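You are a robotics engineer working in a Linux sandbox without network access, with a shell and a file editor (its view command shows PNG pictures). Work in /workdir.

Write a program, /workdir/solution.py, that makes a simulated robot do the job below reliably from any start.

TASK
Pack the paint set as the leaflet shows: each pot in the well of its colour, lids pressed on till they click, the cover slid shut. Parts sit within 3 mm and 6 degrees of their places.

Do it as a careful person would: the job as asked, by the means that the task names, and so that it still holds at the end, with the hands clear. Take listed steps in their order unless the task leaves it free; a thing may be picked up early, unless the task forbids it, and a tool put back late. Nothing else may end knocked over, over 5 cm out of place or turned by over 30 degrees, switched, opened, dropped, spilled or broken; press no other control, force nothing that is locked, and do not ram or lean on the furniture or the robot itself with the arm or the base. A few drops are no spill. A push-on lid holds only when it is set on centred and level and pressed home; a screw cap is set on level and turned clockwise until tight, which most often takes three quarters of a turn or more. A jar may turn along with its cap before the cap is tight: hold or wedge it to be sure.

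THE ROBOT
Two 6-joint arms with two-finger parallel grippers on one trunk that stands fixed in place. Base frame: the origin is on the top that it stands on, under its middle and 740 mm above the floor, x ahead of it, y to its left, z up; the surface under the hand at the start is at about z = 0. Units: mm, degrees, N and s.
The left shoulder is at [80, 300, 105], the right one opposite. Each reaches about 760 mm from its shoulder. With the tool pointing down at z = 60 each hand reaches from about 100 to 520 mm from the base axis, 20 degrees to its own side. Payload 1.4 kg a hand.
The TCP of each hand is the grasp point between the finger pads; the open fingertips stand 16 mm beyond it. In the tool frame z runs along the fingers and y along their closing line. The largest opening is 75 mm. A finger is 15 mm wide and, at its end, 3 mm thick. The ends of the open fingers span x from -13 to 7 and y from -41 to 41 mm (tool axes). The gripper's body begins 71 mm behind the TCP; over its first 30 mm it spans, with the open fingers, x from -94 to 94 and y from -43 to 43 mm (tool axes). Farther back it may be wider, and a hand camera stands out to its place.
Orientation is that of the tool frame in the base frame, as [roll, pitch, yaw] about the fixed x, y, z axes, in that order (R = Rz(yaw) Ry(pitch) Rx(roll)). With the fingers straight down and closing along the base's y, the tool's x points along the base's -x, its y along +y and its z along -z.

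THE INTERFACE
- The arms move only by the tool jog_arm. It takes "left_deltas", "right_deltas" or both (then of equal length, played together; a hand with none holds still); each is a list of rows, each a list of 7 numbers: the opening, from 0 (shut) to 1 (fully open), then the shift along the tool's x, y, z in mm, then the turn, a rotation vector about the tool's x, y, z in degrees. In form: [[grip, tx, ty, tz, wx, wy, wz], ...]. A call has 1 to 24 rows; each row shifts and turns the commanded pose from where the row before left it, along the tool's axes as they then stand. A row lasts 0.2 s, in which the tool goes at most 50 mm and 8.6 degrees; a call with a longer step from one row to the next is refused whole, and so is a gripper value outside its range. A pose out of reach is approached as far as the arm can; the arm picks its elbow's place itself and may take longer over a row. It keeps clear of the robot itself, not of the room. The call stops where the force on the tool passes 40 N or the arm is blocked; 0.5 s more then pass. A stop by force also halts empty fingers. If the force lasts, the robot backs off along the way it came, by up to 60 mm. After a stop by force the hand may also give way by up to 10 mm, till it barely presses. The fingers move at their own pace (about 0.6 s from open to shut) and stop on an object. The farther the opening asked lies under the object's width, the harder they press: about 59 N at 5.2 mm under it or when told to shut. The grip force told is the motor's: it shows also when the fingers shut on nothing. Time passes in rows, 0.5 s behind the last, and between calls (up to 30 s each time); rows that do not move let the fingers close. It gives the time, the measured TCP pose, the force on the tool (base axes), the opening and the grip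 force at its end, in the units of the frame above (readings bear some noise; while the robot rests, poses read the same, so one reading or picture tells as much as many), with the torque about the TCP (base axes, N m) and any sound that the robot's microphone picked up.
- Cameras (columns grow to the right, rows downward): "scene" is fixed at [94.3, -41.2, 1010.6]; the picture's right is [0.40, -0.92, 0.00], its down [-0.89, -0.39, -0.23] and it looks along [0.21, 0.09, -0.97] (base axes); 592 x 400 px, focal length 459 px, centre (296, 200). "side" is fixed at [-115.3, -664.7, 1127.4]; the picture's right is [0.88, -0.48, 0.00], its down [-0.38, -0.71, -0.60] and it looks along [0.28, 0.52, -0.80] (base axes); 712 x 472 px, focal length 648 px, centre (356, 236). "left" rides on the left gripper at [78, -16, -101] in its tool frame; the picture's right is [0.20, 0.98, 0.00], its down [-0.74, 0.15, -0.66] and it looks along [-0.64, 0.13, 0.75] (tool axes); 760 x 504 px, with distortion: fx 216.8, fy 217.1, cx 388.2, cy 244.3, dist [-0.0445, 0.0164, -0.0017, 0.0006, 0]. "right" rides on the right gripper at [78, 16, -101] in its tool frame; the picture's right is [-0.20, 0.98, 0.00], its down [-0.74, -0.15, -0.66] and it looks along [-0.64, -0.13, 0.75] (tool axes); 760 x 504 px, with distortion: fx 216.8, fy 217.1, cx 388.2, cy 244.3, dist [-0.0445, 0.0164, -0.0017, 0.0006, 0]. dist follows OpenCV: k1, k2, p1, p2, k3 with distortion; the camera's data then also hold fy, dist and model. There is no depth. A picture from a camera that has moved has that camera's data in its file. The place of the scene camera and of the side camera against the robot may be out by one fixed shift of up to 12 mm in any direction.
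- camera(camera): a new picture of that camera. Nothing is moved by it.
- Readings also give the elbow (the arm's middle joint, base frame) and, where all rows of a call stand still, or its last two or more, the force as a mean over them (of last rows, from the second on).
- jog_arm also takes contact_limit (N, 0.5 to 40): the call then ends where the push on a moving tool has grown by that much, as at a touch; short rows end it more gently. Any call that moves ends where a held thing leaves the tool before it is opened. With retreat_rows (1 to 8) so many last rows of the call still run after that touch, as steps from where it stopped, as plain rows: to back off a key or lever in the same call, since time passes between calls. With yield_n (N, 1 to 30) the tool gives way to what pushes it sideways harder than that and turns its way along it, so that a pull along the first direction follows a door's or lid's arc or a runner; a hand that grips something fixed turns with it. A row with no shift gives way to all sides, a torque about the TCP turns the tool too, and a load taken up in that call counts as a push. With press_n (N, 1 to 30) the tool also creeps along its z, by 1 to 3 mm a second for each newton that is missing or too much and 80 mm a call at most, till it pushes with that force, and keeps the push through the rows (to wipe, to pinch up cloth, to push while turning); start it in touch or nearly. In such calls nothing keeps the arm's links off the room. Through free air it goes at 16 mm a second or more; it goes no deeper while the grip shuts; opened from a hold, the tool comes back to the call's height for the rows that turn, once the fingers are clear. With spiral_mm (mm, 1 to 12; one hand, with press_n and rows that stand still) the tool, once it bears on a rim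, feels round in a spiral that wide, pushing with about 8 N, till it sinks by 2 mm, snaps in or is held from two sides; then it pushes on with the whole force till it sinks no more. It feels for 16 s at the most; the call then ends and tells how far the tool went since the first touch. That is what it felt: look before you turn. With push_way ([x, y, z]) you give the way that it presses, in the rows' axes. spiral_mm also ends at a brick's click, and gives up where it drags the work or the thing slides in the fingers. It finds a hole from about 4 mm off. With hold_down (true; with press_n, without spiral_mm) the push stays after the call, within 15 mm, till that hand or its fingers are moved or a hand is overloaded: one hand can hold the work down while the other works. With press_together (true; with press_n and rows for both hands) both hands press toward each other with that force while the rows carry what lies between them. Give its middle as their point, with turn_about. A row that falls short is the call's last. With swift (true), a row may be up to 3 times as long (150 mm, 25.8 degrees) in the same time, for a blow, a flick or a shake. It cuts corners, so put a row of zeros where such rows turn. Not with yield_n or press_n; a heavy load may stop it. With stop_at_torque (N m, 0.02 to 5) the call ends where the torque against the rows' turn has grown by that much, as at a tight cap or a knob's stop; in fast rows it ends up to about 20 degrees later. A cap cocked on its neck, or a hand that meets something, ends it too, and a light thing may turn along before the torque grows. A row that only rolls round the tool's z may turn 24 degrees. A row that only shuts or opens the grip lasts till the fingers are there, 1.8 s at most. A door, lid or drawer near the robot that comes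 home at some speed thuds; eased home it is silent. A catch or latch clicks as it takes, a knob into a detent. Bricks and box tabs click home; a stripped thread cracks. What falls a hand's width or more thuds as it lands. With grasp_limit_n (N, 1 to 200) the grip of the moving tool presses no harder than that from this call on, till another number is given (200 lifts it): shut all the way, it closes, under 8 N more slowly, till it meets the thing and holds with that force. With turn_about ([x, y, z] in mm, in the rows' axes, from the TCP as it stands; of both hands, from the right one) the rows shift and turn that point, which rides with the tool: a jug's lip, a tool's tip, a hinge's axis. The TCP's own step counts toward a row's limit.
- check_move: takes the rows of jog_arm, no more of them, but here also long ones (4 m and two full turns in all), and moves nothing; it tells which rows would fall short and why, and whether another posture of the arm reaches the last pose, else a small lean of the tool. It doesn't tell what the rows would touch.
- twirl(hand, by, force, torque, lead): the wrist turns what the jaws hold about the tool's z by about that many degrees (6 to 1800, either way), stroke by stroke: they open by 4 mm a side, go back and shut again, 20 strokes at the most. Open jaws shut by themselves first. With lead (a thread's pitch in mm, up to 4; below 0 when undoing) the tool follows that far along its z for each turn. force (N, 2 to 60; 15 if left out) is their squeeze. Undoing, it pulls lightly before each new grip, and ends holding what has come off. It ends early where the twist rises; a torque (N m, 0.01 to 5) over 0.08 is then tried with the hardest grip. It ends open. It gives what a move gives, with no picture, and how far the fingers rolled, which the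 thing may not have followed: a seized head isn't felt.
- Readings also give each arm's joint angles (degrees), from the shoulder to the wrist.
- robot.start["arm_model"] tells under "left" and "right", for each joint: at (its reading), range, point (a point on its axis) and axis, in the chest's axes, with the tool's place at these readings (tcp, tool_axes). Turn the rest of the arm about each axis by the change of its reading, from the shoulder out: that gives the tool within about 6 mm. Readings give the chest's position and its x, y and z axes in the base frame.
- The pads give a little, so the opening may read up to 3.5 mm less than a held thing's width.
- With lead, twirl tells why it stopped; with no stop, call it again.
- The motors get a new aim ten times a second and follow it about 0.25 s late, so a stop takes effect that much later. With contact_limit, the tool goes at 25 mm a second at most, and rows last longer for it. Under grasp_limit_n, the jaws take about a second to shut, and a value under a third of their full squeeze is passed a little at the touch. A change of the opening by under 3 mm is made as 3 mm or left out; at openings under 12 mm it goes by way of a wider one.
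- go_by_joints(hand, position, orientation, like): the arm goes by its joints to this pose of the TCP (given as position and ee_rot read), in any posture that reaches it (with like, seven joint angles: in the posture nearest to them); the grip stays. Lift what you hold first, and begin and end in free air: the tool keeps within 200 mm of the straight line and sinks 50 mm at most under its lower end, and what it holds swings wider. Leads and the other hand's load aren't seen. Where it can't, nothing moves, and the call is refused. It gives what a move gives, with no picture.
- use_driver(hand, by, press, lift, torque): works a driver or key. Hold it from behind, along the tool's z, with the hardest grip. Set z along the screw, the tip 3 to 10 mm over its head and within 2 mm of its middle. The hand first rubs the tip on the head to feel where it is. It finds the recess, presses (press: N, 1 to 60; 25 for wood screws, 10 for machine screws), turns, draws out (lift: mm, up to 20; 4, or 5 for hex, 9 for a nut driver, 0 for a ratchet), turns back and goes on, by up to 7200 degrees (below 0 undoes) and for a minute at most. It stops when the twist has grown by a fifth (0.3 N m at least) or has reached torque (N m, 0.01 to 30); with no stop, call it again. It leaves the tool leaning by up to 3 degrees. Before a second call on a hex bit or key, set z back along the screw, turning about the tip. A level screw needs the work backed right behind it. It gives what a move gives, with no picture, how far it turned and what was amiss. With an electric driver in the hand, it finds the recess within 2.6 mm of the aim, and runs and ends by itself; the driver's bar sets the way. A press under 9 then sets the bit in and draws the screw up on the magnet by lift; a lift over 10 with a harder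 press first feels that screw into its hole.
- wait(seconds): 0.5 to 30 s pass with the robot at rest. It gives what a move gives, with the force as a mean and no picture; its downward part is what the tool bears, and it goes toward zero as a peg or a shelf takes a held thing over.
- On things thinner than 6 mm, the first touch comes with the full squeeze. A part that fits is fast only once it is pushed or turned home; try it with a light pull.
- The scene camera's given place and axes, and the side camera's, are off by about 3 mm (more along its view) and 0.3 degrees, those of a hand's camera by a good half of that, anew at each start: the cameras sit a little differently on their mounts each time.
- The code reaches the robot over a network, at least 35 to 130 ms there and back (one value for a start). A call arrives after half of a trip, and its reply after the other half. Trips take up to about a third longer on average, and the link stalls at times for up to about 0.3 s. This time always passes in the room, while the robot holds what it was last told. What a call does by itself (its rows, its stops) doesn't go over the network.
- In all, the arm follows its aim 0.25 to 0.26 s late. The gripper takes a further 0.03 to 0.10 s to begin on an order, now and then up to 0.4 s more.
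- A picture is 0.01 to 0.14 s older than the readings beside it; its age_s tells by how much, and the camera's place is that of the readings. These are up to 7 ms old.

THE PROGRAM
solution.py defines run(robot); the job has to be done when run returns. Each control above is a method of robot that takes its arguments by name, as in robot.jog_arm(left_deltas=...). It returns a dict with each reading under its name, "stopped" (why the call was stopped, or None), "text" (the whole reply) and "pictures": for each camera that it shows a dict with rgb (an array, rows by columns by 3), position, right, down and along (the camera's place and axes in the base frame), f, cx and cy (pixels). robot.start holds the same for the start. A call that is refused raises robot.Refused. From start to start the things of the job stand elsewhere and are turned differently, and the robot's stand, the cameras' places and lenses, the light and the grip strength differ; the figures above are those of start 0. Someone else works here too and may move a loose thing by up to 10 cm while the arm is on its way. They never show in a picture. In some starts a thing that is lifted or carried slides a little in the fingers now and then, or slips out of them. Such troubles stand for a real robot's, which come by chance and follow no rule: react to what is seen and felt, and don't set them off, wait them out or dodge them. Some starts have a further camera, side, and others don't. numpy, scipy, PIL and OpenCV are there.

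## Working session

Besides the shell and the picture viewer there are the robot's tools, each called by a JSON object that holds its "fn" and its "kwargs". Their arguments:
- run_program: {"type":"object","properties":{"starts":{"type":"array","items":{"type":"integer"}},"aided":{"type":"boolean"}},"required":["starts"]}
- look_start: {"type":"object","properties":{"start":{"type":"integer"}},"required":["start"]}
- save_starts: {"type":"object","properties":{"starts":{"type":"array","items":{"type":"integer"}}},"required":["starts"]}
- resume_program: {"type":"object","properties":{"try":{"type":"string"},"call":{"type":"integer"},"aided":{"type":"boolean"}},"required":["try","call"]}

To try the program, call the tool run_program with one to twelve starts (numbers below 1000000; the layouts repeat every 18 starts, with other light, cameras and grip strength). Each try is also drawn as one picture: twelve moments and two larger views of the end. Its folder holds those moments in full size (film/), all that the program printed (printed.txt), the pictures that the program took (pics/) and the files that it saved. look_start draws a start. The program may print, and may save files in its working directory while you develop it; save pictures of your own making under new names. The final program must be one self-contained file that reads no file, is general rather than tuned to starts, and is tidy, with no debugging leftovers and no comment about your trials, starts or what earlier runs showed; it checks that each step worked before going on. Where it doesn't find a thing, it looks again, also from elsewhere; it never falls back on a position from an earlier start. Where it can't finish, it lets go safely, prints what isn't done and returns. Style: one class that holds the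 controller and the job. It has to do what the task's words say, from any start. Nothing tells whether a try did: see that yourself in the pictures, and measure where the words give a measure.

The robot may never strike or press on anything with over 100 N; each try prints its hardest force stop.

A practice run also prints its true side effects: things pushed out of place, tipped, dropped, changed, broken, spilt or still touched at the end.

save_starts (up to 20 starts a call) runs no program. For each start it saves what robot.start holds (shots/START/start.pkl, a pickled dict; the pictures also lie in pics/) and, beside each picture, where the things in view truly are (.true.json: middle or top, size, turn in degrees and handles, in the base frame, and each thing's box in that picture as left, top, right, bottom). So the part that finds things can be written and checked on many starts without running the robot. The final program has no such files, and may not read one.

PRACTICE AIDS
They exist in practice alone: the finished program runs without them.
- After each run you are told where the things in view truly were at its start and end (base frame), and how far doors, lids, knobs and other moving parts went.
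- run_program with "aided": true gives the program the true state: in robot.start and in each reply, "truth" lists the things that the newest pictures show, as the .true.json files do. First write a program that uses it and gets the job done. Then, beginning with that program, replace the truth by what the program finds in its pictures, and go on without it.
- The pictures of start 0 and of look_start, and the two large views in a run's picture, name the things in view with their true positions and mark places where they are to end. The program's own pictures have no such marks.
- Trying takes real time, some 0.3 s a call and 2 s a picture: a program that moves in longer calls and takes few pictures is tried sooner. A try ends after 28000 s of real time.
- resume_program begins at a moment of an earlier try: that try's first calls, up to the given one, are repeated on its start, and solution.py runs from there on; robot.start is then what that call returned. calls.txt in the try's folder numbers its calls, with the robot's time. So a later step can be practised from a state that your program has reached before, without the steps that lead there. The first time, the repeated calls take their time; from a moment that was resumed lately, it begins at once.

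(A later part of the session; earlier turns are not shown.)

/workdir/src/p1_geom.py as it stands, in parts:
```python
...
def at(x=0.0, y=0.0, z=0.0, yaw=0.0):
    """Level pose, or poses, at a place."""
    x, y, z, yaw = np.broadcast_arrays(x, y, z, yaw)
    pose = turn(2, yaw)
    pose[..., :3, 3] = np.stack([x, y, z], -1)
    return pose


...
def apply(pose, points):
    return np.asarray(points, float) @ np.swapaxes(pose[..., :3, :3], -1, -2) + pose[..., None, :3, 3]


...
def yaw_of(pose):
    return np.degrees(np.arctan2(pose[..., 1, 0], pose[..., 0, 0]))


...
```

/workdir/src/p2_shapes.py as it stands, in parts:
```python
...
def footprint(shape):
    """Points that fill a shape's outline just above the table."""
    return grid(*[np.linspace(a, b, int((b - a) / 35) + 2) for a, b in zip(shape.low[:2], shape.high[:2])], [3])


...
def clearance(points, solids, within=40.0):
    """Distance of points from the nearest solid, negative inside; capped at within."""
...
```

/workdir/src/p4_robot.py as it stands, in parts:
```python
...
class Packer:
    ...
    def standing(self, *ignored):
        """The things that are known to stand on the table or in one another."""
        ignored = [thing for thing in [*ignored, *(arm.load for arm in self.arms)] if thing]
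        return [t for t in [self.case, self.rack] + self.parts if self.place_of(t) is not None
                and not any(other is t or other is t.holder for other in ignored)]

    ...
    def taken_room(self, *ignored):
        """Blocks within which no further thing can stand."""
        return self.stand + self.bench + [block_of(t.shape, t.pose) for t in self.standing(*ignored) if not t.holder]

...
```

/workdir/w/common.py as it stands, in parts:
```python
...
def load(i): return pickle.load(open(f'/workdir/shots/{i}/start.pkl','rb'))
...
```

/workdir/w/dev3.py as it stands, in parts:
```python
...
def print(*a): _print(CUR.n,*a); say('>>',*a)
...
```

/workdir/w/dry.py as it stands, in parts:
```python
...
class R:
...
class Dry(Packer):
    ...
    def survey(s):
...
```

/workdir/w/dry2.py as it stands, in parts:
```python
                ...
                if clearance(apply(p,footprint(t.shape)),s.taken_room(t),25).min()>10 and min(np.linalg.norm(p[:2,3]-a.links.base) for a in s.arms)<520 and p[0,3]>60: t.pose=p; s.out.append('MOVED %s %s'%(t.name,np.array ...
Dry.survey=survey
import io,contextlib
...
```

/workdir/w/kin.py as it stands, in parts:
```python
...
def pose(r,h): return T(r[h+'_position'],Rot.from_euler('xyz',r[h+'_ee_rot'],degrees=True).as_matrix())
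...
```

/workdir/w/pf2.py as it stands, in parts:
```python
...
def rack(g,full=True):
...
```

{"fn": "run_program", "kwargs": {"starts": [120,121,122,123,126,127,128,129,130,131,132,133]}}

```text
start 120: the program ran to its end; ended at 582 s after 368 calls; force stops 0; side effects: none; picture: runs/040_start120/film.png
truly, at the start (base frame, mm): paint case middle [298.0, 76.0, 26.0], turned -84.0 degrees; long divider middle [300.0, 312.0, 14.0], turned 0.0 degrees; short divider middle [300.0, 277.0, 14.0], turned 0.0 degrees; short divider middle [300.0, 242.0, 14.0], turned 0.0 degrees; short divider middle [300.0, 207.0, 14.0], turned 0.0 degrees; paint pot middle [480.0, -97.0, 16.0], turned -177.0 degrees; paint pot middle [142.0, 193.0, 16.0], turned 157.0 degrees; paint pot middle [52.0, 110.0, 16.0], turned -88.0 degrees; paint pot middle [90.0, -102.0, 16.0], turned -45.0 degrees; chunky brush middle [473.0, 148.0, 6.0], turned -85.0 degrees; sliding cover middle [337.0, -264.0, 10.0], turned -111.0 degrees; pot lid middle [101.0, 13.0, 6.0], turned 39.0 degrees; pot lid middle [402.0, -104.0, 6.0], turned 25.0 degrees; pot lid middle [210.0, -92.0, 6.0], turned 16.0 degrees; pot lid middle [413.0, -21.0, 6.0], turned 68.0 degrees; umbrella piece middle [363.0, -506.0, 141.0], turned -70.0 degrees
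truly, at the end (base frame, mm): paint case middle [296.0, 75.0, 26.0], turned -84.0 degrees; long divider middle [280.0, 74.0, 21.0], turned -84.0 degrees; short divider middle [291.0, 118.0, 21.0], turned 6.0 degrees; short divider middle [296.0, 76.0, 21.0], turned 6.0 degrees; short divider middle [300.0, 33.0, 21.0], turned 6.0 degrees; paint pot middle [309.0, 142.0, 20.0], turned -110.0 degrees; paint pot middle [314.0, 98.0, 20.0], turned 87.0 degrees; paint pot middle [319.0, 56.0, 20.0], turned -92.0 degrees; paint pot middle [323.0, 14.0, 20.0], turned -41.0 degrees; chunky brush middle [260.0, 66.0, 29.0], turned -84.0 degrees; sliding cover middle [297.0, 74.0, 54.0], turned -84.0 degrees; pot lid middle [314.0, 98.0, 35.0], turned 60.0 degrees; pot lid middle [323.0, 14.0, 35.0], turned 90.0 degrees; pot lid middle [319.0, 56.0, 35.0], turned 8.0 degrees; pot lid middle [309.0, 142.0, 35.0], turned 29.0 degrees; large raindrop piece middle [247.0, -505.0, 141.0], turned -105.0 degrees
368 The paint set is packed.
368 real 846

start 121: the program ran to its end; ended at 777 s after 441 calls; force stops 0; side effects: none; picture: runs/040_start121/film.png
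truly, at the start (base frame, mm): paint case middle [349.0, 104.0, 26.0], turned -179.0 degrees; long divider middle [300.0, 312.0, 14.0], turned 0.0 degrees; short divider middle [300.0, 277.0, 14.0], turned 0.0 degrees; short divider middle [300.0, 242.0, 14.0], turned 0.0 degrees; short divider middle [300.0, 207.0, 14.0], turned 0.0 degrees; paint pot middle [213.0, -137.0, 16.0], turned 64.0 degrees; paint pot middle [241.0, 0.0, 16.0], turned -143.0 degrees; paint pot middle [487.0, -91.0, 16.0], turned -110.0 degrees; paint pot middle [74.0, -83.0, 16.0], turned -100.0 degrees; chunky brush middle [351.0, -129.0, 6.0], turned 73.0 degrees; sliding cover middle [327.0, -338.0, 10.0], turned -29.0 degrees; pot lid middle [175.0, 166.0, 6.0], turned 23.0 degrees; pot lid middle [197.0, -76.0, 6.0], turned -56.0 degrees; pot lid middle [477.0, 14.0, 6.0], turned 179.0 degrees; pot lid middle [439.0, -175.0, 6.0], turned 137.0 degrees; umbrella piece middle [363.0, -506.0, 141.0], turned -70.0 degrees
truly, at the end (base frame, mm): paint case middle [362.0, -98.0, 26.0], turned -179.0 degrees; long divider middle [362.0, -82.0, 21.0], turned 1.0 degrees; short divider middle [405.0, -97.0, 21.0], turned -90.0 degrees; short divider middle [362.0, -98.0, 21.0], turned -89.0 degrees; short divider middle [319.0, -98.0, 21.0], turned -89.0 degrees; paint pot middle [427.0, -117.0, 20.0], turned 140.0 degrees; paint pot middle [385.0, -118.0, 20.0], turned -80.0 degrees; paint pot middle [342.0, -118.0, 20.0], turned -135.0 degrees; paint pot middle [298.0, -118.0, 20.0], turned -8.0 degrees; chunky brush middle [364.0, -61.0, 29.0], turned -180.0 degrees; sliding cover middle [361.0, -98.0, 54.0], turned 1.0 degrees; pot lid middle [427.0, -117.0, 35.0], turned -37.0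 degrees; pot lid middle [385.0, -118.0, 35.0], turned -116.0 degrees; pot lid middle [298.0, -118.0, 35.0], turned 134.0 degrees; pot lid middle [342.0, -118.0, 35.0], turned 122.0 degrees; large raindrop piece middle [247.0, -505.0, 141.0], turned -105.0 degrees
441 The paint set is packed.
441 real 997

start 122: the program ran to its end; ended at 527 s after 339 calls; force stops 0; side effects: none; picture: runs/040_start122/film.png
truly, at the start (base frame, mm): paint case middle [296.0, -247.0, 26.0], turned -89.0 degrees; long divider middle [300.0, 12.0, 14.0], turned 0.0 degrees; short divider middle [300.0, -23.0, 14.0], turned 0.0 degrees; short divider middle [300.0, -58.0, 14.0], turned 0.0 degrees; short divider middle [300.0, -93.0, 14.0], turned 0.0 degrees; paint pot middle [123.0, -526.0, 16.0], turned 76.0 degrees; paint pot middle [424.0, -176.0, 16.0], turned -169.0 degrees; paint pot middle [131.0, -401.0, 16.0], turned 7.0 degrees; paint pot middle [245.0, -391.0, 16.0], turned 179.0 degrees; chunky brush middle [118.0, -127.0, 6.0], turned -112.0 degrees; sliding cover middle [386.0, -612.0, 10.0], turned -77.0 degrees; pot lid middle [141.0, -306.0, 6.0], turned 113.0 degrees; pot lid middle [132.0, -184.0, 6.0], turned -63.0 degrees; pot lid middle [329.0, -436.0, 6.0], turned -47.0 degrees; pot lid middle [409.0, -268.0, 6.0], turned 24.0 degrees; roof plate middle [325.0, 205.0, 15.0], turned -90.0 degrees
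truly, at the end (base frame, mm): paint case middle [293.0, -249.0, 26.0], turned -87.0 degrees; long divider middle [277.0, -250.0, 21.0], turned 93.0 degrees; short divider middle [290.0, -206.0, 21.0], turned 3.0 degrees; short divider middle [292.0, -249.0, 21.0], turned 3.0 degrees; short divider middle [295.0, -292.0, 21.0], turned 3.0 degrees; paint pot middle [310.0, -183.0, 20.0], turned -105.0 degrees; paint pot middle [312.0, -227.0, 20.0], turned -93.0 degrees; paint pot middle [314.0, -269.0, 20.0], turned -82.0 degrees; paint pot middle [316.0, -313.0, 20.0], turned -29.0 degrees; chunky brush middle [255.0, -250.0, 29.0], turned -87.0 degrees; sliding cover middle [293.0, -250.0, 54.0], turned -87.0 degrees; pot lid middle [316.0, -313.0, 35.0], turned -94.0 degrees; pot lid middle [310.0, -183.0, 35.0], turned -151.0 degrees; pot lid middle [312.0, -227.0, 35.0], turned 76.0 degrees; pot lid middle [314.0, -269.0, 35.0], turned -63.0 degrees; large raindrop piece middle [247.0, -805.0, 141.0], turned -105.0 degrees
339 The paint set is packed.
339 real 779

start 123: the program ran to its end; ended at 568 s after 362 calls; force stops 0; side effects: none; picture: runs/040_start123/film.png
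truly, at the start (base frame, mm): paint case middle [369.0, 61.0, 26.0], turned -179.0 degrees; long divider middle [300.0, 312.0, 14.0], turned 0.0 degrees; short divider middle [300.0, 277.0, 14.0], turned 0.0 degrees; short divider middle [300.0, 242.0, 14.0], turned 0.0 degrees; short divider middle [300.0, 207.0, 14.0], turned 0.0 degrees; paint pot middle [188.0, -103.0, 16.0], turned 41.0 degrees; paint pot middle [406.0, -110.0, 16.0], turned 101.0 degrees; paint pot middle [225.0, -162.0, 16.0], turned -31.0 degrees; paint pot middle [231.0, -40.0, 16.0], turned 172.0 degrees; chunky brush middle [96.0, -105.0, 6.0], turned -108.0 degrees; sliding cover middle [376.0, -296.0, 10.0], turned -4.0 degrees; pot lid middle [154.0, 145.0, 6.0], turned -61.0 degrees; pot lid middle [223.0, -221.0, 6.0], turned 135.0 degrees; pot lid middle [462.0, -117.0, 6.0], turned -118.0 degrees; pot lid middle [286.0, -173.0, 6.0], turned 24.0 degrees; umbrella piece middle [363.0, -506.0, 141.0], turned -70.0 degrees
truly, at the end (base frame, mm): paint case middle [369.0, 62.0, 26.0], turned -179.0 degrees; long divider middle [369.0, 78.0, 21.0], turned 1.0 degrees; short divider middle [412.0, 62.0, 21.0], turned -89.0 degrees; short divider middle [369.0, 62.0, 21.0], turned -89.0 degrees; short divider middle [326.0, 61.0, 21.0], turned -89.0 degrees; paint pot middle [434.0, 42.0, 20.0], turned 117.0 degrees; paint pot middle [391.0, 42.0, 20.0], turned 129.0 degrees; paint pot middle [348.0, 41.0, 20.0], turned 43.0 degrees; paint pot middle [305.0, 41.0, 20.0], turned -122.0 degrees; chunky brush middle [372.0, 99.0, 29.0], turned -179.0 degrees; sliding cover middle [367.0, 62.0, 54.0], turned -179.0 degrees; pot lid middle [348.0, 41.0, 35.0], turned -30.0 degrees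; pot lid middle [391.0, 42.0, 35.0], turned -149.0 degrees; pot lid middle [305.0, 41.0, 35.0], turned -148.0 degrees; pot lid middle [434.0, 42.0, 35.0], turned 86.0 degrees; large raindrop piece middle [247.0, -505.0, 141.0], turned -105.0 degrees
362 The paint set is packed.
362 real 776

start 126: the program ran to its end; ended at 541 s after 359 calls; force stops 0; side effects: none; picture: runs/040_start126/film.png
truly, at the start (base frame, mm): paint case middle [318.0, 82.0, 26.0], turned -85.0 degrees; long divider middle [300.0, 312.0, 14.0], turned 0.0 degrees; short divider middle [300.0, 277.0, 14.0], turned 0.0 degrees; short divider middle [300.0, 242.0, 14.0], turned 0.0 degrees; short divider middle [300.0, 207.0, 14.0], turned 0.0 degrees; paint pot middle [446.0, -49.0, 16.0], turned 110.0 degrees; paint pot middle [462.0, 154.0, 16.0], turned 57.0 degrees; paint pot middle [353.0, -139.0, 16.0], turned 165.0 degrees; paint pot middle [113.0, 81.0, 16.0], turned 134.0 degrees; chunky brush middle [263.0, -71.0, 6.0], turned 15.0 degrees; sliding cover middle [267.0, -298.0, 10.0], turned -83.0 degrees; pot lid middle [448.0, 254.0, 6.0], turned 48.0 degrees; pot lid middle [59.0, -71.0, 6.0], turned -174.0 degrees; pot lid middle [225.0, -152.0, 6.0], turned 53.0 degrees; pot lid middle [128.0, 14.0, 6.0], turned 124.0 degrees; umbrella piece middle [363.0, -506.0, 141.0], turned -70.0 degrees
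truly, at the end (base frame, mm): paint case middle [317.0, 82.0, 26.0], turned -84.0 degrees; long divider middle [301.0, 81.0, 21.0], turned -84.0 degrees; short divider middle [313.0, 125.0, 21.0], turned 6.0 degrees; short divider middle [317.0, 82.0, 21.0], turned 6.0 degrees; short divider middle [321.0, 40.0, 21.0], turned 6.0 degrees; paint pot middle [330.0, 149.0, 20.0], turned 69.0 degrees; paint pot middle [335.0, 105.0, 20.0], turned -10.0 degrees; paint pot middle [339.0, 62.0, 20.0], turned 143.0 degrees; paint pot middle [343.0, 21.0, 20.0], turned 122.0 degrees; chunky brush middle [280.0, 79.0, 29.0], turned -85.0 degrees; sliding cover middle [317.0, 81.0, 54.0], turned -84.0 degrees; pot lid middle [335.0, 105.0, 35.0], turned -37.0 degrees; pot lid middle [343.0, 21.0, 35.0], turned 148.0 degrees; pot lid middle [339.0, 62.0, 35.0], turned 44.0 degrees; pot lid middle [330.0, 149.0, 35.0], turned 114.0 degrees; large raindrop piece middle [247.0, -505.0, 141.0], turned -105.0 degrees
359 The paint set is packed.
359 real 811

start 127: the program ran to its end; ended at 591 s after 361 calls; force stops 0; side effects: none; picture: runs/040_start127/film.png
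truly, at the start (base frame, mm): paint case middle [405.0, -131.0, 26.0], turned -76.0 degrees; long divider middle [300.0, 112.0, 14.0], turned 0.0 degrees; short divider middle [300.0, 77.0, 14.0], turned 0.0 degrees; short divider middle [300.0, 42.0, 14.0], turned 0.0 degrees; short divider middle [300.0, 7.0, 14.0], turned 0.0 degrees; paint pot middle [198.0, -289.0, 16.0], turned -5.0 degrees; paint pot middle [472.0, -283.0, 16.0], turned 24.0 degrees; paint pot middle [471.0, -453.0, 16.0], turned 55.0 degrees; paint pot middle [119.0, -156.0, 16.0], turned 31.0 degrees; chunky brush middle [260.0, -144.0, 6.0], turned 112.0 degrees; sliding cover middle [182.0, -515.0, 10.0], turned -66.0 degrees; pot lid middle [278.0, -290.0, 6.0], turned -139.0 degrees; pot lid middle [145.0, -223.0, 6.0], turned 53.0 degrees; pot lid middle [515.0, -372.0, 6.0], turned 60.0 degrees; pot lid middle [363.0, -367.0, 6.0], turned 88.0 degrees; roof plate middle [325.0, 305.0, 15.0], turned -90.0 degrees
truly, at the end (base frame, mm): paint case middle [403.0, -130.0, 26.0], turned -76.0 degrees; long divider middle [388.0, -133.0, 21.0], turned -76.0 degrees; short divider middle [393.0, -88.0, 21.0], turned 14.0 degrees; short divider middle [403.0, -129.0, 21.0], turned 14.0 degrees; short divider middle [413.0, -171.0, 21.0], turned 14.0 degrees; paint pot middle [407.0, -61.0, 20.0], turned 132.0 degrees; paint pot middle [418.0, -103.0, 20.0], turned 128.0 degrees; paint pot middle [428.0, -145.0, 20.0], turned 158.0 degrees; paint pot middle [439.0, -187.0, 20.0], turned -61.0 degrees; chunky brush middle [368.0, -140.0, 29.0], turned -76.0 degrees; sliding cover middle [404.0, -131.0, 54.0], turned -76.0 degrees; pot lid middle [407.0, -61.0, 35.0], turned -21.0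 degrees; pot lid middle [439.0, -187.0, 35.0], turned -38.0 degrees; pot lid middle [428.0, -145.0, 35.0], turned 149.0 degrees; pot lid middle [418.0, -103.0, 35.0], turned -169.0 degrees; large raindrop piece middle [247.0, -705.0, 141.0], turned -105.0 degrees
361 The paint set is packed.
361 real 816

start 128: the program ran to its end; ended at 723 s after 419 calls; force stops 0; side effects: none; picture: runs/040_start128/film.png
truly, at the start (base frame, mm): paint case middle [321.0, -56.0, 26.0], turned 92.0 degrees; long divider middle [300.0, 212.0, 14.0], turned 0.0 degrees; short divider middle [300.0, 177.0, 14.0], turned 0.0 degrees; short divider middle [300.0, 142.0, 14.0], turned 0.0 degrees; short divider middle [300.0, 107.0, 14.0], turned 0.0 degrees; paint pot middle [207.0, -370.0, 16.0], turned -120.0 degrees; paint pot middle [481.0, -31.0, 16.0], turned 176.0 degrees; paint pot middle [472.0, -117.0, 16.0], turned -125.0 degrees; paint pot middle [300.0, -259.0, 16.0], turned 61.0 degrees; chunky brush middle [171.0, -170.0, 6.0], turned -44.0 degrees; sliding cover middle [385.0, -420.0, 10.0], turned 124.0 degrees; pot lid middle [433.0, 80.0, 6.0], turned -133.0 degrees; pot lid middle [98.0, -26.0, 6.0], turned -99.0 degrees; pot lid middle [438.0, -261.0, 6.0], turned -15.0 degrees; pot lid middle [439.0, -178.0, 6.0], turned -164.0 degrees; roof plate middle [325.0, 405.0, 15.0], turned -90.0 degrees
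truly, at the end (base frame, mm): paint case middle [337.0, -46.0, 26.0], turned 165.0 degrees; long divider middle [341.0, -30.0, 21.0], turned -15.0 degrees; short divider middle [378.0, -57.0, 21.0], turned -105.0 degrees; short divider middle [337.0, -46.0, 21.0], turned -105.0 degrees; short divider middle [295.0, -35.0, 21.0], turned -105.0 degrees; paint pot middle [395.0, -81.0, 20.0], turned -75.0 degrees; paint pot middle [353.0, -71.0, 20.0], turned 100.0 degrees; paint pot middle [312.0, -59.0, 20.0], turned -167.0 degrees; paint pot middle [270.0, -50.0, 20.0], turned 31.0 degrees; chunky brush middle [348.0, -10.0, 29.0], turned 165.0 degrees; sliding cover middle [336.0, -45.0, 54.0], turned 165.0 degrees; pot lid middle [353.0, -71.0, 35.0], turned 137.0 degrees; pot lid middle [270.0, -50.0, 35.0], turned 112.0 degrees; pot lid middle [312.0, -59.0, 35.0], turned -30.0 degrees; pot lid middle [395.0, -81.0, 35.0], turned 166.0 degrees; large raindrop piece middle [247.0, -605.0, 141.0], turned -105.0 degrees
419 The paint set is packed.
419 real 897

start 129: the program ran to its end; ended at 622 s after 370 calls; force stops 0; side effects: none; picture: runs/040_start129/film.png
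truly, at the start (base frame, mm): paint case middle [353.0, 33.0, 26.0], turned -12.0 degrees; long divider middle [300.0, 312.0, 14.0], turned 0.0 degrees; short divider middle [300.0, 277.0, 14.0], turned 0.0 degrees; short divider middle [300.0, 242.0, 14.0], turned 0.0 degrees; short divider middle [300.0, 207.0, 14.0], turned 0.0 degrees; paint pot middle [205.0, -143.0, 16.0], turned -36.0 degrees; paint pot middle [550.0, -218.0, 16.0], turned 151.0 degrees; paint pot middle [202.0, -70.0, 16.0], turned 116.0 degrees; paint pot middle [93.0, -64.0, 16.0], turned -150.0 degrees; chunky brush middle [147.0, 190.0, 6.0], turned -109.0 degrees; sliding cover middle [271.0, -346.0, 10.0], turned -3.0 degrees; pot lid middle [244.0, -198.0, 6.0], turned 82.0 degrees; pot lid middle [397.0, -121.0, 6.0], turned 144.0 degrees; pot lid middle [327.0, -139.0, 6.0], turned -156.0 degrees; pot lid middle [420.0, -197.0, 6.0], turned 144.0 degrees; umbrella piece middle [363.0, -506.0, 141.0], turned -70.0 degrees
truly, at the end (base frame, mm): paint case middle [365.0, 26.0, 26.0], turned -59.0 degrees; long divider middle [351.0, 17.0, 21.0], turned -59.0 degrees; short divider middle [342.0, 62.0, 21.0], turned 31.0 degrees; short divider middle [364.0, 26.0, 21.0], turned 31.0 degrees; short divider middle [387.0, -11.0, 21.0], turned 31.0 degrees; paint pot middle [349.0, 91.0, 20.0], turned -18.0 degrees; paint pot middle [371.0, 54.0, 20.0], turned -118.0 degrees; paint pot middle [393.0, 17.0, 20.0], turned 132.0 degrees; paint pot middle [415.0, -19.0, 20.0], turned -118.0 degrees; chunky brush middle [333.0, 5.0, 29.0], turned -59.0 degrees; sliding cover middle [366.0, 24.0, 54.0], turned 121.0 degrees; pot lid middle [349.0, 91.0, 35.0], turned 97.0 degrees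; pot lid middle [393.0, 17.0, 35.0], turned 115.0 degrees; pot lid middle [371.0, 54.0, 35.0], turned -141.0 degrees; pot lid middle [415.0, -19.0, 35.0], turned -120.0 degrees; large raindrop piece middle [247.0, -505.0, 141.0], turned -105.0 degrees
370 The paint set is packed.
370 real 811

start 130: the program ran to its end; ended at 711 s after 413 calls; force stops 0; side effects: none; picture: runs/040_start130/film.png
truly, at the start (base frame, mm): paint case middle [391.0, 25.0, 26.0], turned -154.0 degrees; long divider middle [300.0, 312.0, 14.0], turned 0.0 degrees; short divider middle [300.0, 277.0, 14.0], turned 0.0 degrees; short divider middle [300.0, 242.0, 14.0], turned 0.0 degrees; short divider middle [300.0, 207.0, 14.0], turned 0.0 degrees; paint pot middle [430.0, -252.0, 16.0], turned -174.0 degrees; paint pot middle [54.0, -138.0, 16.0], turned -14.0 degrees; paint pot middle [122.0, -63.0, 16.0], turned 40.0 degrees; paint pot middle [453.0, -126.0, 16.0], turned -20.0 degrees; chunky brush middle [91.0, 177.0, 6.0], turned -168.0 degrees; sliding cover middle [306.0, -292.0, 10.0], turned 93.0 degrees; pot lid middle [70.0, 130.0, 6.0], turned 4.0 degrees; pot lid middle [379.0, -154.0, 6.0], turned 122.0 degrees; pot lid middle [214.0, -128.0, 6.0], turned -140.0 degrees; pot lid middle [212.0, -65.0, 6.0], turned -75.0 degrees; umbrella piece middle [363.0, -506.0, 141.0], turned -70.0 degrees
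truly, at the end (base frame, mm): paint case middle [390.0, 26.0, 26.0], turned -154.0 degrees; long divider middle [383.0, 40.0, 21.0], turned 26.0 degrees; short divider middle [429.0, 44.0, 21.0], turned -64.0 degrees; short divider middle [390.0, 26.0, 21.0], turned -64.0 degrees; short divider middle [351.0, 7.0, 21.0], turned -64.0 degrees; paint pot middle [457.0, 37.0, 20.0], turned -148.0 degrees; paint pot middle [418.0, 18.0, 20.0], turned -46.0 degrees; paint pot middle [379.0, -2.0, 20.0], turned -11.0 degrees; paint pot middle [341.0, -20.0, 20.0], turned -21.0 degrees; chunky brush middle [374.0, 59.0, 29.0], turned -154.0 degrees; sliding cover middle [388.0, 25.0, 54.0], turned 26.0 degrees; pot lid middle [418.0, 18.0, 35.0], turned 90.0 degrees; pot lid middle [341.0, -20.0, 35.0], turned 118.0 degrees; pot lid middle [379.0, -2.0, 35.0], turned -54.0 degrees; pot lid middle [457.0, 37.0, 35.0], turned 12.0 degrees; umbrella knob middle [205.0, 480.0, 18.0], turned -90.0 degrees
413 The paint set is packed.
413 real 898

start 131: the program ran to its end; ended at 669 s after 397 calls; force stops 0; side effects: none; picture: runs/040_start131/film.png
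truly, at the start (base frame, mm): paint case middle [392.0, -42.0, 26.0], turned 7.0 degrees; long divider middle [300.0, 212.0, 14.0], turned 0.0 degrees; short divider middle [300.0, 177.0, 14.0], turned 0.0 degrees; short divider middle [300.0, 142.0, 14.0], turned 0.0 degrees; short divider middle [300.0, 107.0, 14.0], turned 0.0 degrees; paint pot middle [230.0, -191.0, 16.0], turned 133.0 degrees; paint pot middle [411.0, -167.0, 16.0], turned 44.0 degrees; paint pot middle [307.0, -171.0, 16.0], turned -164.0 degrees; paint pot middle [303.0, -263.0, 16.0], turned 172.0 degrees; chunky brush middle [126.0, -43.0, 6.0], turned -123.0 degrees; sliding cover middle [310.0, -429.0, 10.0], turned -7.0 degrees; pot lid middle [240.0, -1.0, 6.0], turned -15.0 degrees; pot lid middle [403.0, 80.0, 6.0], turned -8.0 degrees; pot lid middle [182.0, -257.0, 6.0], turned 34.0 degrees; pot lid middle [464.0, -284.0, 6.0], turned -27.0 degrees; roof plate middle [325.0, 405.0, 15.0], turned -90.0 degrees
truly, at the end (base frame, mm): paint case middle [389.0, -22.0, 26.0], turned -88.0 degrees; long divider middle [373.0, -22.0, 21.0], turned -88.0 degrees; short divider middle [387.0, 21.0, 21.0], turned 2.0 degrees; short divider middle [389.0, -22.0, 21.0], turned 2.0 degrees; short divider middle [390.0, -65.0, 21.0], turned 1.0 degrees; paint pot middle [407.0, 44.0, 20.0], turned 149.0 degrees; paint pot middle [409.0, 1.0, 20.0], turned 115.0 degrees; paint pot middle [410.0, -43.0, 20.0], turned -101.0 degrees; paint pot middle [411.0, -86.0, 20.0], turned -98.0 degrees; chunky brush middle [352.0, -21.0, 29.0], turned -88.0 degrees; sliding cover middle [389.0, -23.0, 54.0], turned 92.0 degrees; pot lid middle [409.0, 1.0, 35.0], turned 16.0 degrees; pot lid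 middle [410.0, -43.0, 35.0], turned -36.0 degrees; pot lid middle [407.0, 44.0, 35.0], turned 125.0 degrees; pot lid middle [411.0, -86.0, 35.0], turned 64.0 degrees; large raindrop piece middle [247.0, -605.0, 141.0], turned -105.0 degrees
397 The paint set is packed.
397 real 905

start 132: the program ran to its end; ended at 552 s after 341 calls; force stops 0; side effects: none; picture: runs/040_start132/film.png
truly, at the start (base frame, mm): paint case middle [288.0, -302.0, 26.0], turned -91.0 degrees; long divider middle [300.0, -38.0, 14.0], turned 0.0 degrees; short divider middle [300.0, -73.0, 14.0], turned 0.0 degrees; short divider middle [300.0, -108.0, 14.0], turned 0.0 degrees; short divider middle [300.0, -143.0, 14.0], turned 0.0 degrees; paint pot middle [479.0, -265.0, 16.0], turned -109.0 degrees; paint pot middle [147.0, -170.0, 16.0], turned -117.0 degrees; paint pot middle [404.0, -336.0, 16.0], turned 164.0 degrees; paint pot middle [473.0, -417.0, 16.0], turned 148.0 degrees; chunky brush middle [245.0, -469.0, 6.0], turned -3.0 degrees; sliding cover middle [265.0, -677.0, 10.0], turned -13.0 degrees; pot lid middle [131.0, -420.0, 6.0], turned -77.0 degrees; pot lid middle [415.0, -223.0, 6.0], turned 128.0 degrees; pot lid middle [558.0, -533.0, 6.0], turned 134.0 degrees; pot lid middle [311.0, -541.0, 6.0], turned 79.0 degrees; night light base middle [300.0, 335.0, 9.0], turned -90.0 degrees
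truly, at the end (base frame, mm): paint case middle [287.0, -302.0, 26.0], turned -90.0 degrees; long divider middle [271.0, -302.0, 21.0], turned 90.0 degrees; short divider middle [287.0, -259.0, 21.0], turned 0.0 degrees; short divider middle [287.0, -302.0, 21.0], turned -1.0 degrees; short divider middle [286.0, -345.0, 21.0], turned 0.0 degrees; paint pot middle [308.0, -237.0, 20.0], turned -21.0 degrees; paint pot middle [308.0, -281.0, 20.0], turned -43.0 degrees; paint pot middle [307.0, -323.0, 20.0], turned 73.0 degrees; paint pot middle [307.0, -366.0, 20.0], turned 76.0 degrees; chunky brush middle [250.0, -301.0, 29.0], turned -90.0 degrees; sliding cover middle [287.0, -304.0, 54.0], turned 90.0 degrees; pot lid middle [307.0, -366.0, 35.0], turned -167.0 degrees; pot lid middle [308.0, -281.0, 35.0], turned -157.0 degrees; pot lid middle [307.0, -323.0, 35.0], turned -166.0 degrees; pot lid middle [308.0, -237.0, 35.0], turned 49.0 degrees; large raindrop piece middle [247.0, -855.0, 141.0], turned -105.0 degrees
341 The paint set is packed.
341 real 815

start 133: the program ran to its end; ended at 461 s after 318 calls; force stops 0; side effects: none; picture: runs/040_start133/film.png
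truly, at the start (base frame, mm): paint case middle [296.0, -389.0, 26.0], turned -88.0 degrees; long divider middle [300.0, -88.0, 14.0], turned 0.0 degrees; short divider middle [300.0, -123.0, 14.0], turned 0.0 degrees; short divider middle [300.0, -158.0, 14.0], turned 0.0 degrees; short divider middle [300.0, -193.0, 14.0], turned 0.0 degrees; paint pot middle [415.0, -632.0, 16.0], turned 151.0 degrees; paint pot middle [470.0, -435.0, 16.0], turned 89.0 degrees; paint pot middle [193.0, -473.0, 16.0], turned 17.0 degrees; paint pot middle [296.0, -558.0, 16.0], turned 103.0 degrees; chunky brush middle [411.0, -374.0, 6.0], turned 92.0 degrees; sliding cover middle [231.0, -741.0, 10.0], turned 9.0 degrees; pot lid middle [476.0, -271.0, 6.0], turned 14.0 degrees; pot lid middle [78.0, -573.0, 6.0], turned -56.0 degrees; pot lid middle [479.0, -369.0, 6.0], turned 88.0 degrees; pot lid middle [433.0, -522.0, 6.0], turned 130.0 degrees; night light base middle [300.0, 285.0, 9.0], turned -90.0 degrees
truly, at the end (base frame, mm): paint case middle [295.0, -389.0, 26.0], turned -88.0 degrees; long divider middle [279.0, -389.0, 21.0], turned -88.0 degrees; short divider middle [293.0, -346.0, 21.0], turned 2.0 degrees; short divider middle [295.0, -388.0, 21.0], turned 2.0 degrees; short divider middle [297.0, -431.0, 21.0], turned 2.0 degrees; paint pot middle [313.0, -323.0, 20.0], turned 110.0 degrees; paint pot middle [314.0, -366.0, 20.0], turned 20.0 degrees; paint pot middle [316.0, -409.0, 20.0], turned -68.0 degrees; paint pot middle [318.0, -451.0, 20.0], turned 64.0 degrees; chunky brush middle [258.0, -388.0, 29.0], turned -88.0 degrees; sliding cover middle [295.0, -390.0, 54.0], turned 92.0 degrees; pot lid middle [314.0, -366.0, 35.0], turned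 -73.0 degrees; pot lid middle [318.0, -451.0, 35.0], turned -53.0 degrees; pot lid middle [313.0, -323.0, 35.0], turned 16.0 degrees; pot lid middle [316.0, -409.0, 35.0], turned 73.0 degrees
318 The paint set is packed.
318 real 708
```

```bash
cd /workdir/w && cat > t5.py <<'E'
import sys,re
src=open('dry.py').read().split("if __name__")[0]; exec(src)
rng=np.random.default_rng(0); rows=[]
for i in range(18):
    r=R(); r.start=load(i); s=Dry(r); s.i=i; s.out=[]; s.noise=0; s.rng=rng; s.survey(); s.lost=False
    ry=s.rack.pose[1,3]
    for t in s.standing():
        if t.holder or t is s.rack: continue
        c=clearance(apply(t.pose,footprint(t.shape)),s.taken_room(t),80).min()
        d=[np.linalg.norm(t.pose[:2,3]-a.links.base) for a in s.arms]
        rows.append((t.kind,i,t.pose[0,3],t.pose[1,3]-ry,yaw_of(t.pose),c,min(d),ry))
for k in ('case','cover','brush','pot','lid'):
    A=np.array([r[1:] for r in rows if r[0]==k]); print(k)
    for j,n in ((1,'x'),(2,'y-rack'),(4,'clear'),(5,'dist')): print('  ',n,np.percentile(A[:,j],[0,5,25,50,75,95,100]).round())
    if k=='case': print(A.round())
E
python t5.py
```

```text
case
   x [286. 288. 296. 320. 362. 394. 405.]
   y-rack [-301. -299. -276. -256. -242. -227. -208.]
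   clear [10. 12. 16. 19. 23. 28. 42.]
   dist [228. 240. 304. 344. 389. 422. 430.]
[[   0.  318. -230.  -85.   10.  338.  312.]
 [   1.  405. -243.  -76.   23.  384.  112.]
 [   2.  321. -268.   92.   23.  357.  212.]
 [   3.  353. -279.  -12.   42.  396.  312.]
 [   4.  391. -287. -154.   21.  430.  312.]
 [   5.  392. -254.    7.   20.  420.  212.]
 [   6.  288. -264.  -91.   18.  228.  -38.]
 [   7.  296. -301.  -88.   17.  252.  -88.]
 [   8.  286. -268. -101.   12.  333.  212.]
 [   9.  293. -299.  -91.   24.  316.  212.]
 [  10.  365. -247. -104.   17.  404.  212.]
 [  11.  308. -242.  -92.   14.  301.  112.]
 [  12.  298. -236.  -84.   15.  327.  312.]
 [  13.  349. -208. -179.   13.  349.  312.]
 [  14.  296. -259.  -89.   21.  242.   12.]
 [  15.  369. -251. -179.   22.  391.  312.]
 [  16.  299. -242.  -88.   25.  361.  212.]
 [  17.  341. -296.  106.   18.  293.  -88.]]
cover
   x [152. 178. 248. 308. 335. 392. 428.]
   y-rack [-658. -655. -640. -630. -608. -572. -557.]
   clear [-1. 14. 26. 34. 44. 53. 59.]
   dist [187. 204. 246. 276. 377. 464. 473.]
brush
   x [ 64.  87. 127. 252. 396. 469. 473.]
   y-rack [-456. -443. -394. -271. -145. -121. -117.]
   clear [ 0.  0. 12. 24. 32. 55. 69.]
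   dist [127. 138. 210. 260. 353. 442. 448.]
pot
   x [ 52.  92. 187. 282. 429. 484. 557.]
   y-rack [-591. -564. -450. -395. -308. -142. -119.]
   clear [12. 17. 25. 32. 43. 57. 80.]
   dist [123. 142. 218. 279. 422. 483. 554.]
lid
   x [  7.  74. 168. 303. 427. 476. 558.]
   y-rack [-696. -509. -478. -406. -299. -140.  -58.]
   clear [-4. 11. 20. 26. 38. 60. 80.]
   dist [ 81. 121. 207. 306. 394. 453. 550.]
```

```bash
cd /workdir/w && cat > dry5.py <<'E'
# wholly new layouts
import sys
src=open('dry2.py').read()
src=src.replace("Dry.survey=survey","""
def survey2(s):
    first=s.rack.pose is None; survey(s)
    if not first: return
    L=[s.case,s.parts[13],s.parts[8]]+s.parts[4:8]+s.parts[9:13]; ry=s.rack.pose[1,3]; old=[t.pose for t in L]
    box_={'case':(280,410,-305,-205,220,435),'cover':(150,430,-660,-555,185,475),'brush':(60,475,-460,-115,125,450),'pot':(50,560,-590,-115,120,550),'lid':(10,560,-690,-60,100,550)}
    for t in L: t.pose=None
    for t,o in zip(L,old):
        b=box_[t.kind]
        for _ in range(3000):
            p=at(s.rng.uniform(*b[:2]),ry+s.rng.uniform(*b[2:4]),0,s.rng.uniform(-180,180)); d=min(np.linalg.norm(p[:2,3]-a.links.base) for a in s.arms)
            if b[4]<d<b[5] and clearance(apply(p,footprint(t.shape)),s.taken_room(t),25).min()>13: break
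        else: p=o
        t.pose=p
    s.out.append('MOVED case %s'%np.array([*s.case.pose[:2,3],yaw_of(s.case.pose)]).round())
Dry.survey=survey2""")
exec(src)
E
(timeout 560 python dry5.py 0 10 0 > bg/a.txt 2>&1 & timeout 560 python dry5.py 10 20 0 > bg/b.txt 2>&1; wait); cat bg/a.txt bg/b.txt | grep -c " ok "; cat bg/a.txt bg/b.txt | grep -c " BAD "; cat bg/a.txt bg/b.txt | grep -v "ok  $" | cut -c1-420 | uniq
```

```text
71
0
8 0 low 0.00 calls 332 7s ok MOVED case [401. -47. -95.] bru:L-8b/0.00->(270,-50,-120) 
```

```bash
cd /workdir && ls runs/040_start120 runs/040_start120/film | head -40; ls runs/040_start120/pics | tail -4; ls . start0 start0/pics; awk '/# mark brush/{f=1} f{print} /# mark lid/{if(f)exit}' runs/040_start120/dev.txt | cut -c1-220;  awk '/# mark brush/{f=1} f{print} /# mark lid/{if(f)exit}' runs/040_start123/dev.txt | cut -c1-220; awk '/# mark brush/{f=1} f{print} /# mark lid/{if(f)exit}' runs/038_start110/dev.txt | cut -c1-220
```

```text
runs/040_start120:
calls.txt
dev.txt
film
film.png
log.pkl
pics
printed.txt
solution.py

runs/040_start120/film:
00_0s.png
01_22s.png
02_60s.png
03_81s.png
04_107s.png
05_136s.png
06_183s.png
07_234s.png
08_293s.png
09_363s.png
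10_478s.png
11_582s.png
404_right.json
404_right.png
406_right.json
406_right.png
.:
pics
runs
shots
solution.py
src
start0
w

start0:
pics

start0/pics:
000_left.json
000_left.png
000_right.json
000_right.png
000_scene.json
000_scene.png
000_side.json
000_side.png
227 # mark brush
227 == brush left lean 18 hold 0 val 0.61 from [477 150   0 -84] goal None case [294  73  -1 -84]
229   spot brush OK 119 0.87 [-5.9 -4.6  0.3  0.   0.1  0.4] z 0.3
231   spot brush OK 118 0.88 [ 1.4 -2.9 -1.3  0.  -0.4 -0.6] z -1.0
235   load 56 0.68 [ 0.4 -0.1 -0.7  0.  -0.1  0.3] k0 [ 0.  9. 12.] w 10.4
237   watch [ 1.7 -2.  42.6 -0.5  0.3 -0.5] case 884 0.87 1.2 | load 56 0.71 [ 0.1 -0.   0.  -0.  -0.  -0.1] k0 [0. 2. 3.] w 10.4 trim [-0.2  0.1  1.6]
239   watch [-0.7 -2.5 11.6 -0.5  0.4 -0.2] case 754 0.86 0.7 | load 56 0.77 [-0.1  0.1 -0.   0.   0.1  0. ] k0 [0. 2. 7.] w 10.4 trim [ 0.6 -0.1  2.3]
240   push [-1.1 -0.2  1.5 -0.3  0.6 -0. ] F [-0.6, -0.3, 5.5]
241   watch [-1.6 -0.3  1.1 -0.3  0.2  0. ] case 682 0.86 0.8 | load 46 0.95 [-0.7  0.4 -0.6  0.1 -0.2  0.2] k0 [0. 1. 1.] w 10.4 trim [ 0.6 -0.1  2.3]
244 # mark lid of the red pot
188 # mark brush
188 == brush right lean 6 hold 1 val 0.80 from [  98 -103    0 -108] goal [235 -50   0 150] case [ 370   62    0 -179]
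199   spot case FAIL 804 0.64 [  7.6 -17.7  16.   -3.5   0.2  -0.7] z 16.0
199   spot case FAIL 807 0.63 [27.8 26.7 15.9 -3.7  0.4 -1.1] z 15.9
201   spot case OK 946 0.79 [  7.5 -16.1   5.9  -3.6  -0.1  -1.2] z 5.9
203   spot case OK 1079 0.8 [ 2.1  1.6  3.7 -3.6 -0.5 -0.3] z 3.7
205   spot case OK 1094 0.81 [-0.2  0.2  5.6 -3.3 -0.4  0.7] z 5.6
207   spot case OK 1026 0.84 [-3.9  2.6  5.5 -3.3 -0.2 -1.3] z 5.5
209   spot case OK 952 0.83 [ 2.2 -3.5  6.6 -3.5 -0.2  0.7] z 6.6
211   spot case OK 581 0.73 [ 0.2  1.3  5.6 -3.7 -0.1 -0.4] z 5.6
211 calibrated right [ 0.  -0.8  0.4  2.5 -2.4  0.4] [10.4  7.3 -0.9] [ 78.   17.4 -99.8] 5
211 == brush right lean 6 hold 1 val 0.79 from [  98 -103    0 -108] goal [235 -50   0 150] case [371  63   0 180]
213   spot brush OK 100 0.91 [-2.3 -3.3  4.3  0.  -0.1 -0.2] z 4.3
215   spot brush OK 98 0.92 [ 0.6 -0.4 -1.  -0.   0.4 -0.1] z 3.3
219   load 66 0.96 [-0.5 -0.1 -0.3 -0.  -0.1 -0. ] k0 [0. 2. 2.] w 10.9
225 == brush left lean 6 hold 3 val 0.79 from [232 -50   0 150] goal None case [371  63   0 180]
232   spot brush OK 104 0.83 [-3.2  5.8  2.9 -0.   0.   1.4] z 2.9
234   spot brush OK 102 0.88 [ 1.  -0.2  0.8  0.   0.1  0.1] z 3.7
238   load 33 0.72 [-0.4 -0.1  0.3 -0.  -0.1 -0.2] k0 [ 0. 10. 11.] w 11.0
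240   watch [-4.6 -0.  43.8 -0.5 -0.3 -1.4] case 948 0.87 3.5 | load 32 0.89 [-1.6 -0.1  1.1 -0.  -0.   0.3] k0 [0. 5. 5.] w 11.0 trim [-0.1 -1.1  2.6]
242   watch [-0.  -1.6 15.2  0.1 -0.2  0. ] case 839 0.86 1.3 | load 32 0.89 [-1.6 -0.1  1.  -0.  -0.1  0.3] k0 [0. 5. 5.] w 11.0 trim [ 0.2 -1.4  2.2]
243   push [-0.4  0.5  0.8 -0.1 -0.3  0. ] F [0.9, 0.8, 3.7]
244   watch [-1.1 -0.5  0.5 -0.  -0.2  0. ] case 758 0.86 1.2 | load 32 0.87 [-1.6 -0.2  0.9 -0.  -0.   0.1] k0 [0. 5. 5.] w 11.0 trim [ 0.2 -1.4  2.2]
247 # mark lid of the red pot
292 # mark brush
292 == brush right lean 12 hold 1 val 0.71 from [ 169 -173    0  -44] goal None case [335 -49   0 165]
295   spot brush OK 103 0.81 [-1.6  3.9  0.7 -0.   0.1 -0.5] z 0.7
297   spot brush OK 102 0.88 [ 0.1 -0.1  0.   0.  -0.4 -0.2] z 0.7
301   load 68 0.9 [ 0.5  0.1  0.7  0.  -0.  -0.2] k0 [0. 1. 2.] w 10.8
304   watch [ 2.8 -1.  45.3 -0.3  0.   0.4] case 938 0.8 2.0 | load 68 0.88 [ 0.6 -0.   0.8 -0.  -0.2  0.3] k0 [0. 2. 2.] w 10.8 trim [-0.3  0.5  0.7]
306   watch [ 0.3  0.6 11.8  0.5 -0.4 -0.5] case 845 0.78 1.8 | load 67 0.9 [ 0.4  0.1  0.5  0.  -0.1 -0.2] k0 [ 0. -1. -1.] w 10.8 trim [0.2 0.1 0.9]
307   push [-0.1  0.4 -0.3  0.2 -0.1  0.2] F [1.1, 1.1, 1.8]
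308   watch [-1.4  0.2  0.2  0.3 -0.   0.2] case 786 0.76 1.4 | load 67 0.92 [ 0.3  0.1  1.   0.  -0.2  0.1] k0 [0. 2. 2.] w 10.8 trim [0.2 0.1 0.9]
311 # mark lid of the red pot
```

View /workdir/start0/pics/000_scene.png

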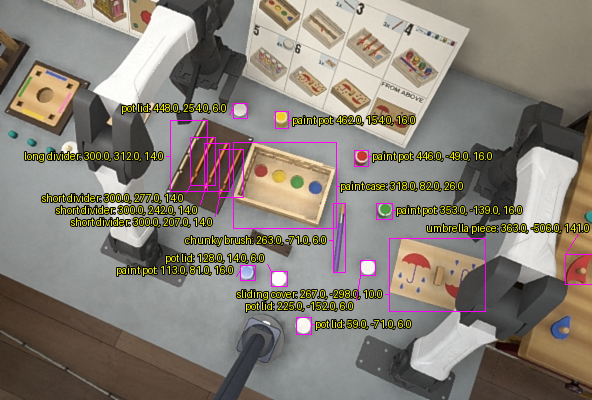

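```bash
cd /workdir/w && ls *.png | head -50; grep -n "watch\|mark" ../runs/040_start120/dev.txt | awk -F: '$2+0>240' | cut -c1-100 | head -30; python show.py 040_start120 231,235,241,254 2 '(160,20,620,420)'
```

```text
a.png
b.png
h0.png
h1.png
h10.png
h7.png
m1.png
r.png
sc0.png
sc1.png
sc2.png
133:241   watch [-1.6 -0.3  1.1 -0.3  0.2  0. ] case 682 0.86 0.8 | load 46 0.95 [-0.7  0.4 -0.6  0.
134:244 # mark lid of the red pot
139:254   watch [-0.7  1.1 38.1  0.   0.2  0. ] case 758 0.9 0.7 | load 41 1.0 [-0.3  0.   0.3  0.  
140:256   watch [ 3.9  0.6 19.5 -0.3 14.7  0.3] case 631 0.86 1.9 | load 41 1.0 [-0.4 -0.1  0.3 -0. 
147:264 # mark lid of the yellow pot
152:274   watch [-0.1 -0.2 37.7  0.   0.3 -0.6] case 895 0.84 1.8 | load 42 0.83 [-0.7 -0.   0.4  0.
153:276   watch [ 4.4  0.1 18.9  0.  14.8  0.1] case 860 0.83 1.8 | load 42 0.93 [-0.8 -0.1  0.6  0.
160:284 # mark lid of the green pot
165:294   watch [-0.  -1.7 36.8 -0.1  0.6 -0.5] case 873 0.85 1.9 | load 42 0.98 [-0.4 -0.1  0.5 -0.
166:296   watch [ -4.2  -0.1  20.2   0.1 -14.8  -0.3] case 849 0.83 0.6 | load 42 0.9 [-0.1  0.1  0.
173:304 # mark lid of the blue pot
178:319   watch [-3.2 -0.9 34.4  0.3  0.8  0.8] case 729 0.82 3.4 | load 42 0.81 [-0.2 -0.1  0.  -0.
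179:321   watch [ -3.8   1.   18.7   0.3 -14.5   0.4] case 680 0.85 1.9 | load 42 0.88 [ 0.1 -0.4 -0
183:326   watch [ -4.8   0.7  19.4   0.2 -14.4   0.1] case 681 0.85 0.5 | load 42 0.93 [-0.  -0.3  0
187:331   watch [ -4.8  -0.1  18.7   0.1 -14.4  -0.1] case 689 0.84 0.3 | load 42 0.9 [-0.  -0.3  0.
194:339 # mark cover
199:349   watch [166.5  -0.6  19.7  -0.8   0.2  -0.2] case 601 0.77 1.4 | load 250 0.96 [-0.1 -0.1  
200:351   watch [169.7  -4.8  13.1  -5.2   0.2   0.2] case 673 0.76 1.2 | load 251 0.96 [ 0.1 -0.1 -
202:353   watch [167.    1.4   1.8  -0.7  -0.6   0.2] case 611 0.72 1.4 | load 250 0.95 [-0.1 -0.1 -
204:355   watch cover [118.7  -0.1   0.4  -0.1  -0.3  -0.4] True | load 199 0.95 [-0.3  0.  -0.2 -0.
207:360   watch cover [49.8 -0.7  0.6 -0.1 -0.3 -0.2] True | load 155 0.88 [-1.  -0.5 -1.1  0.3  0.4
209:362   watch cover [-0.3  0.7  0.4 -0.6 -0.3 -0.5] True | load 80 0.84 [-1.4  0.3 -2.6  0.2  1.2 
```

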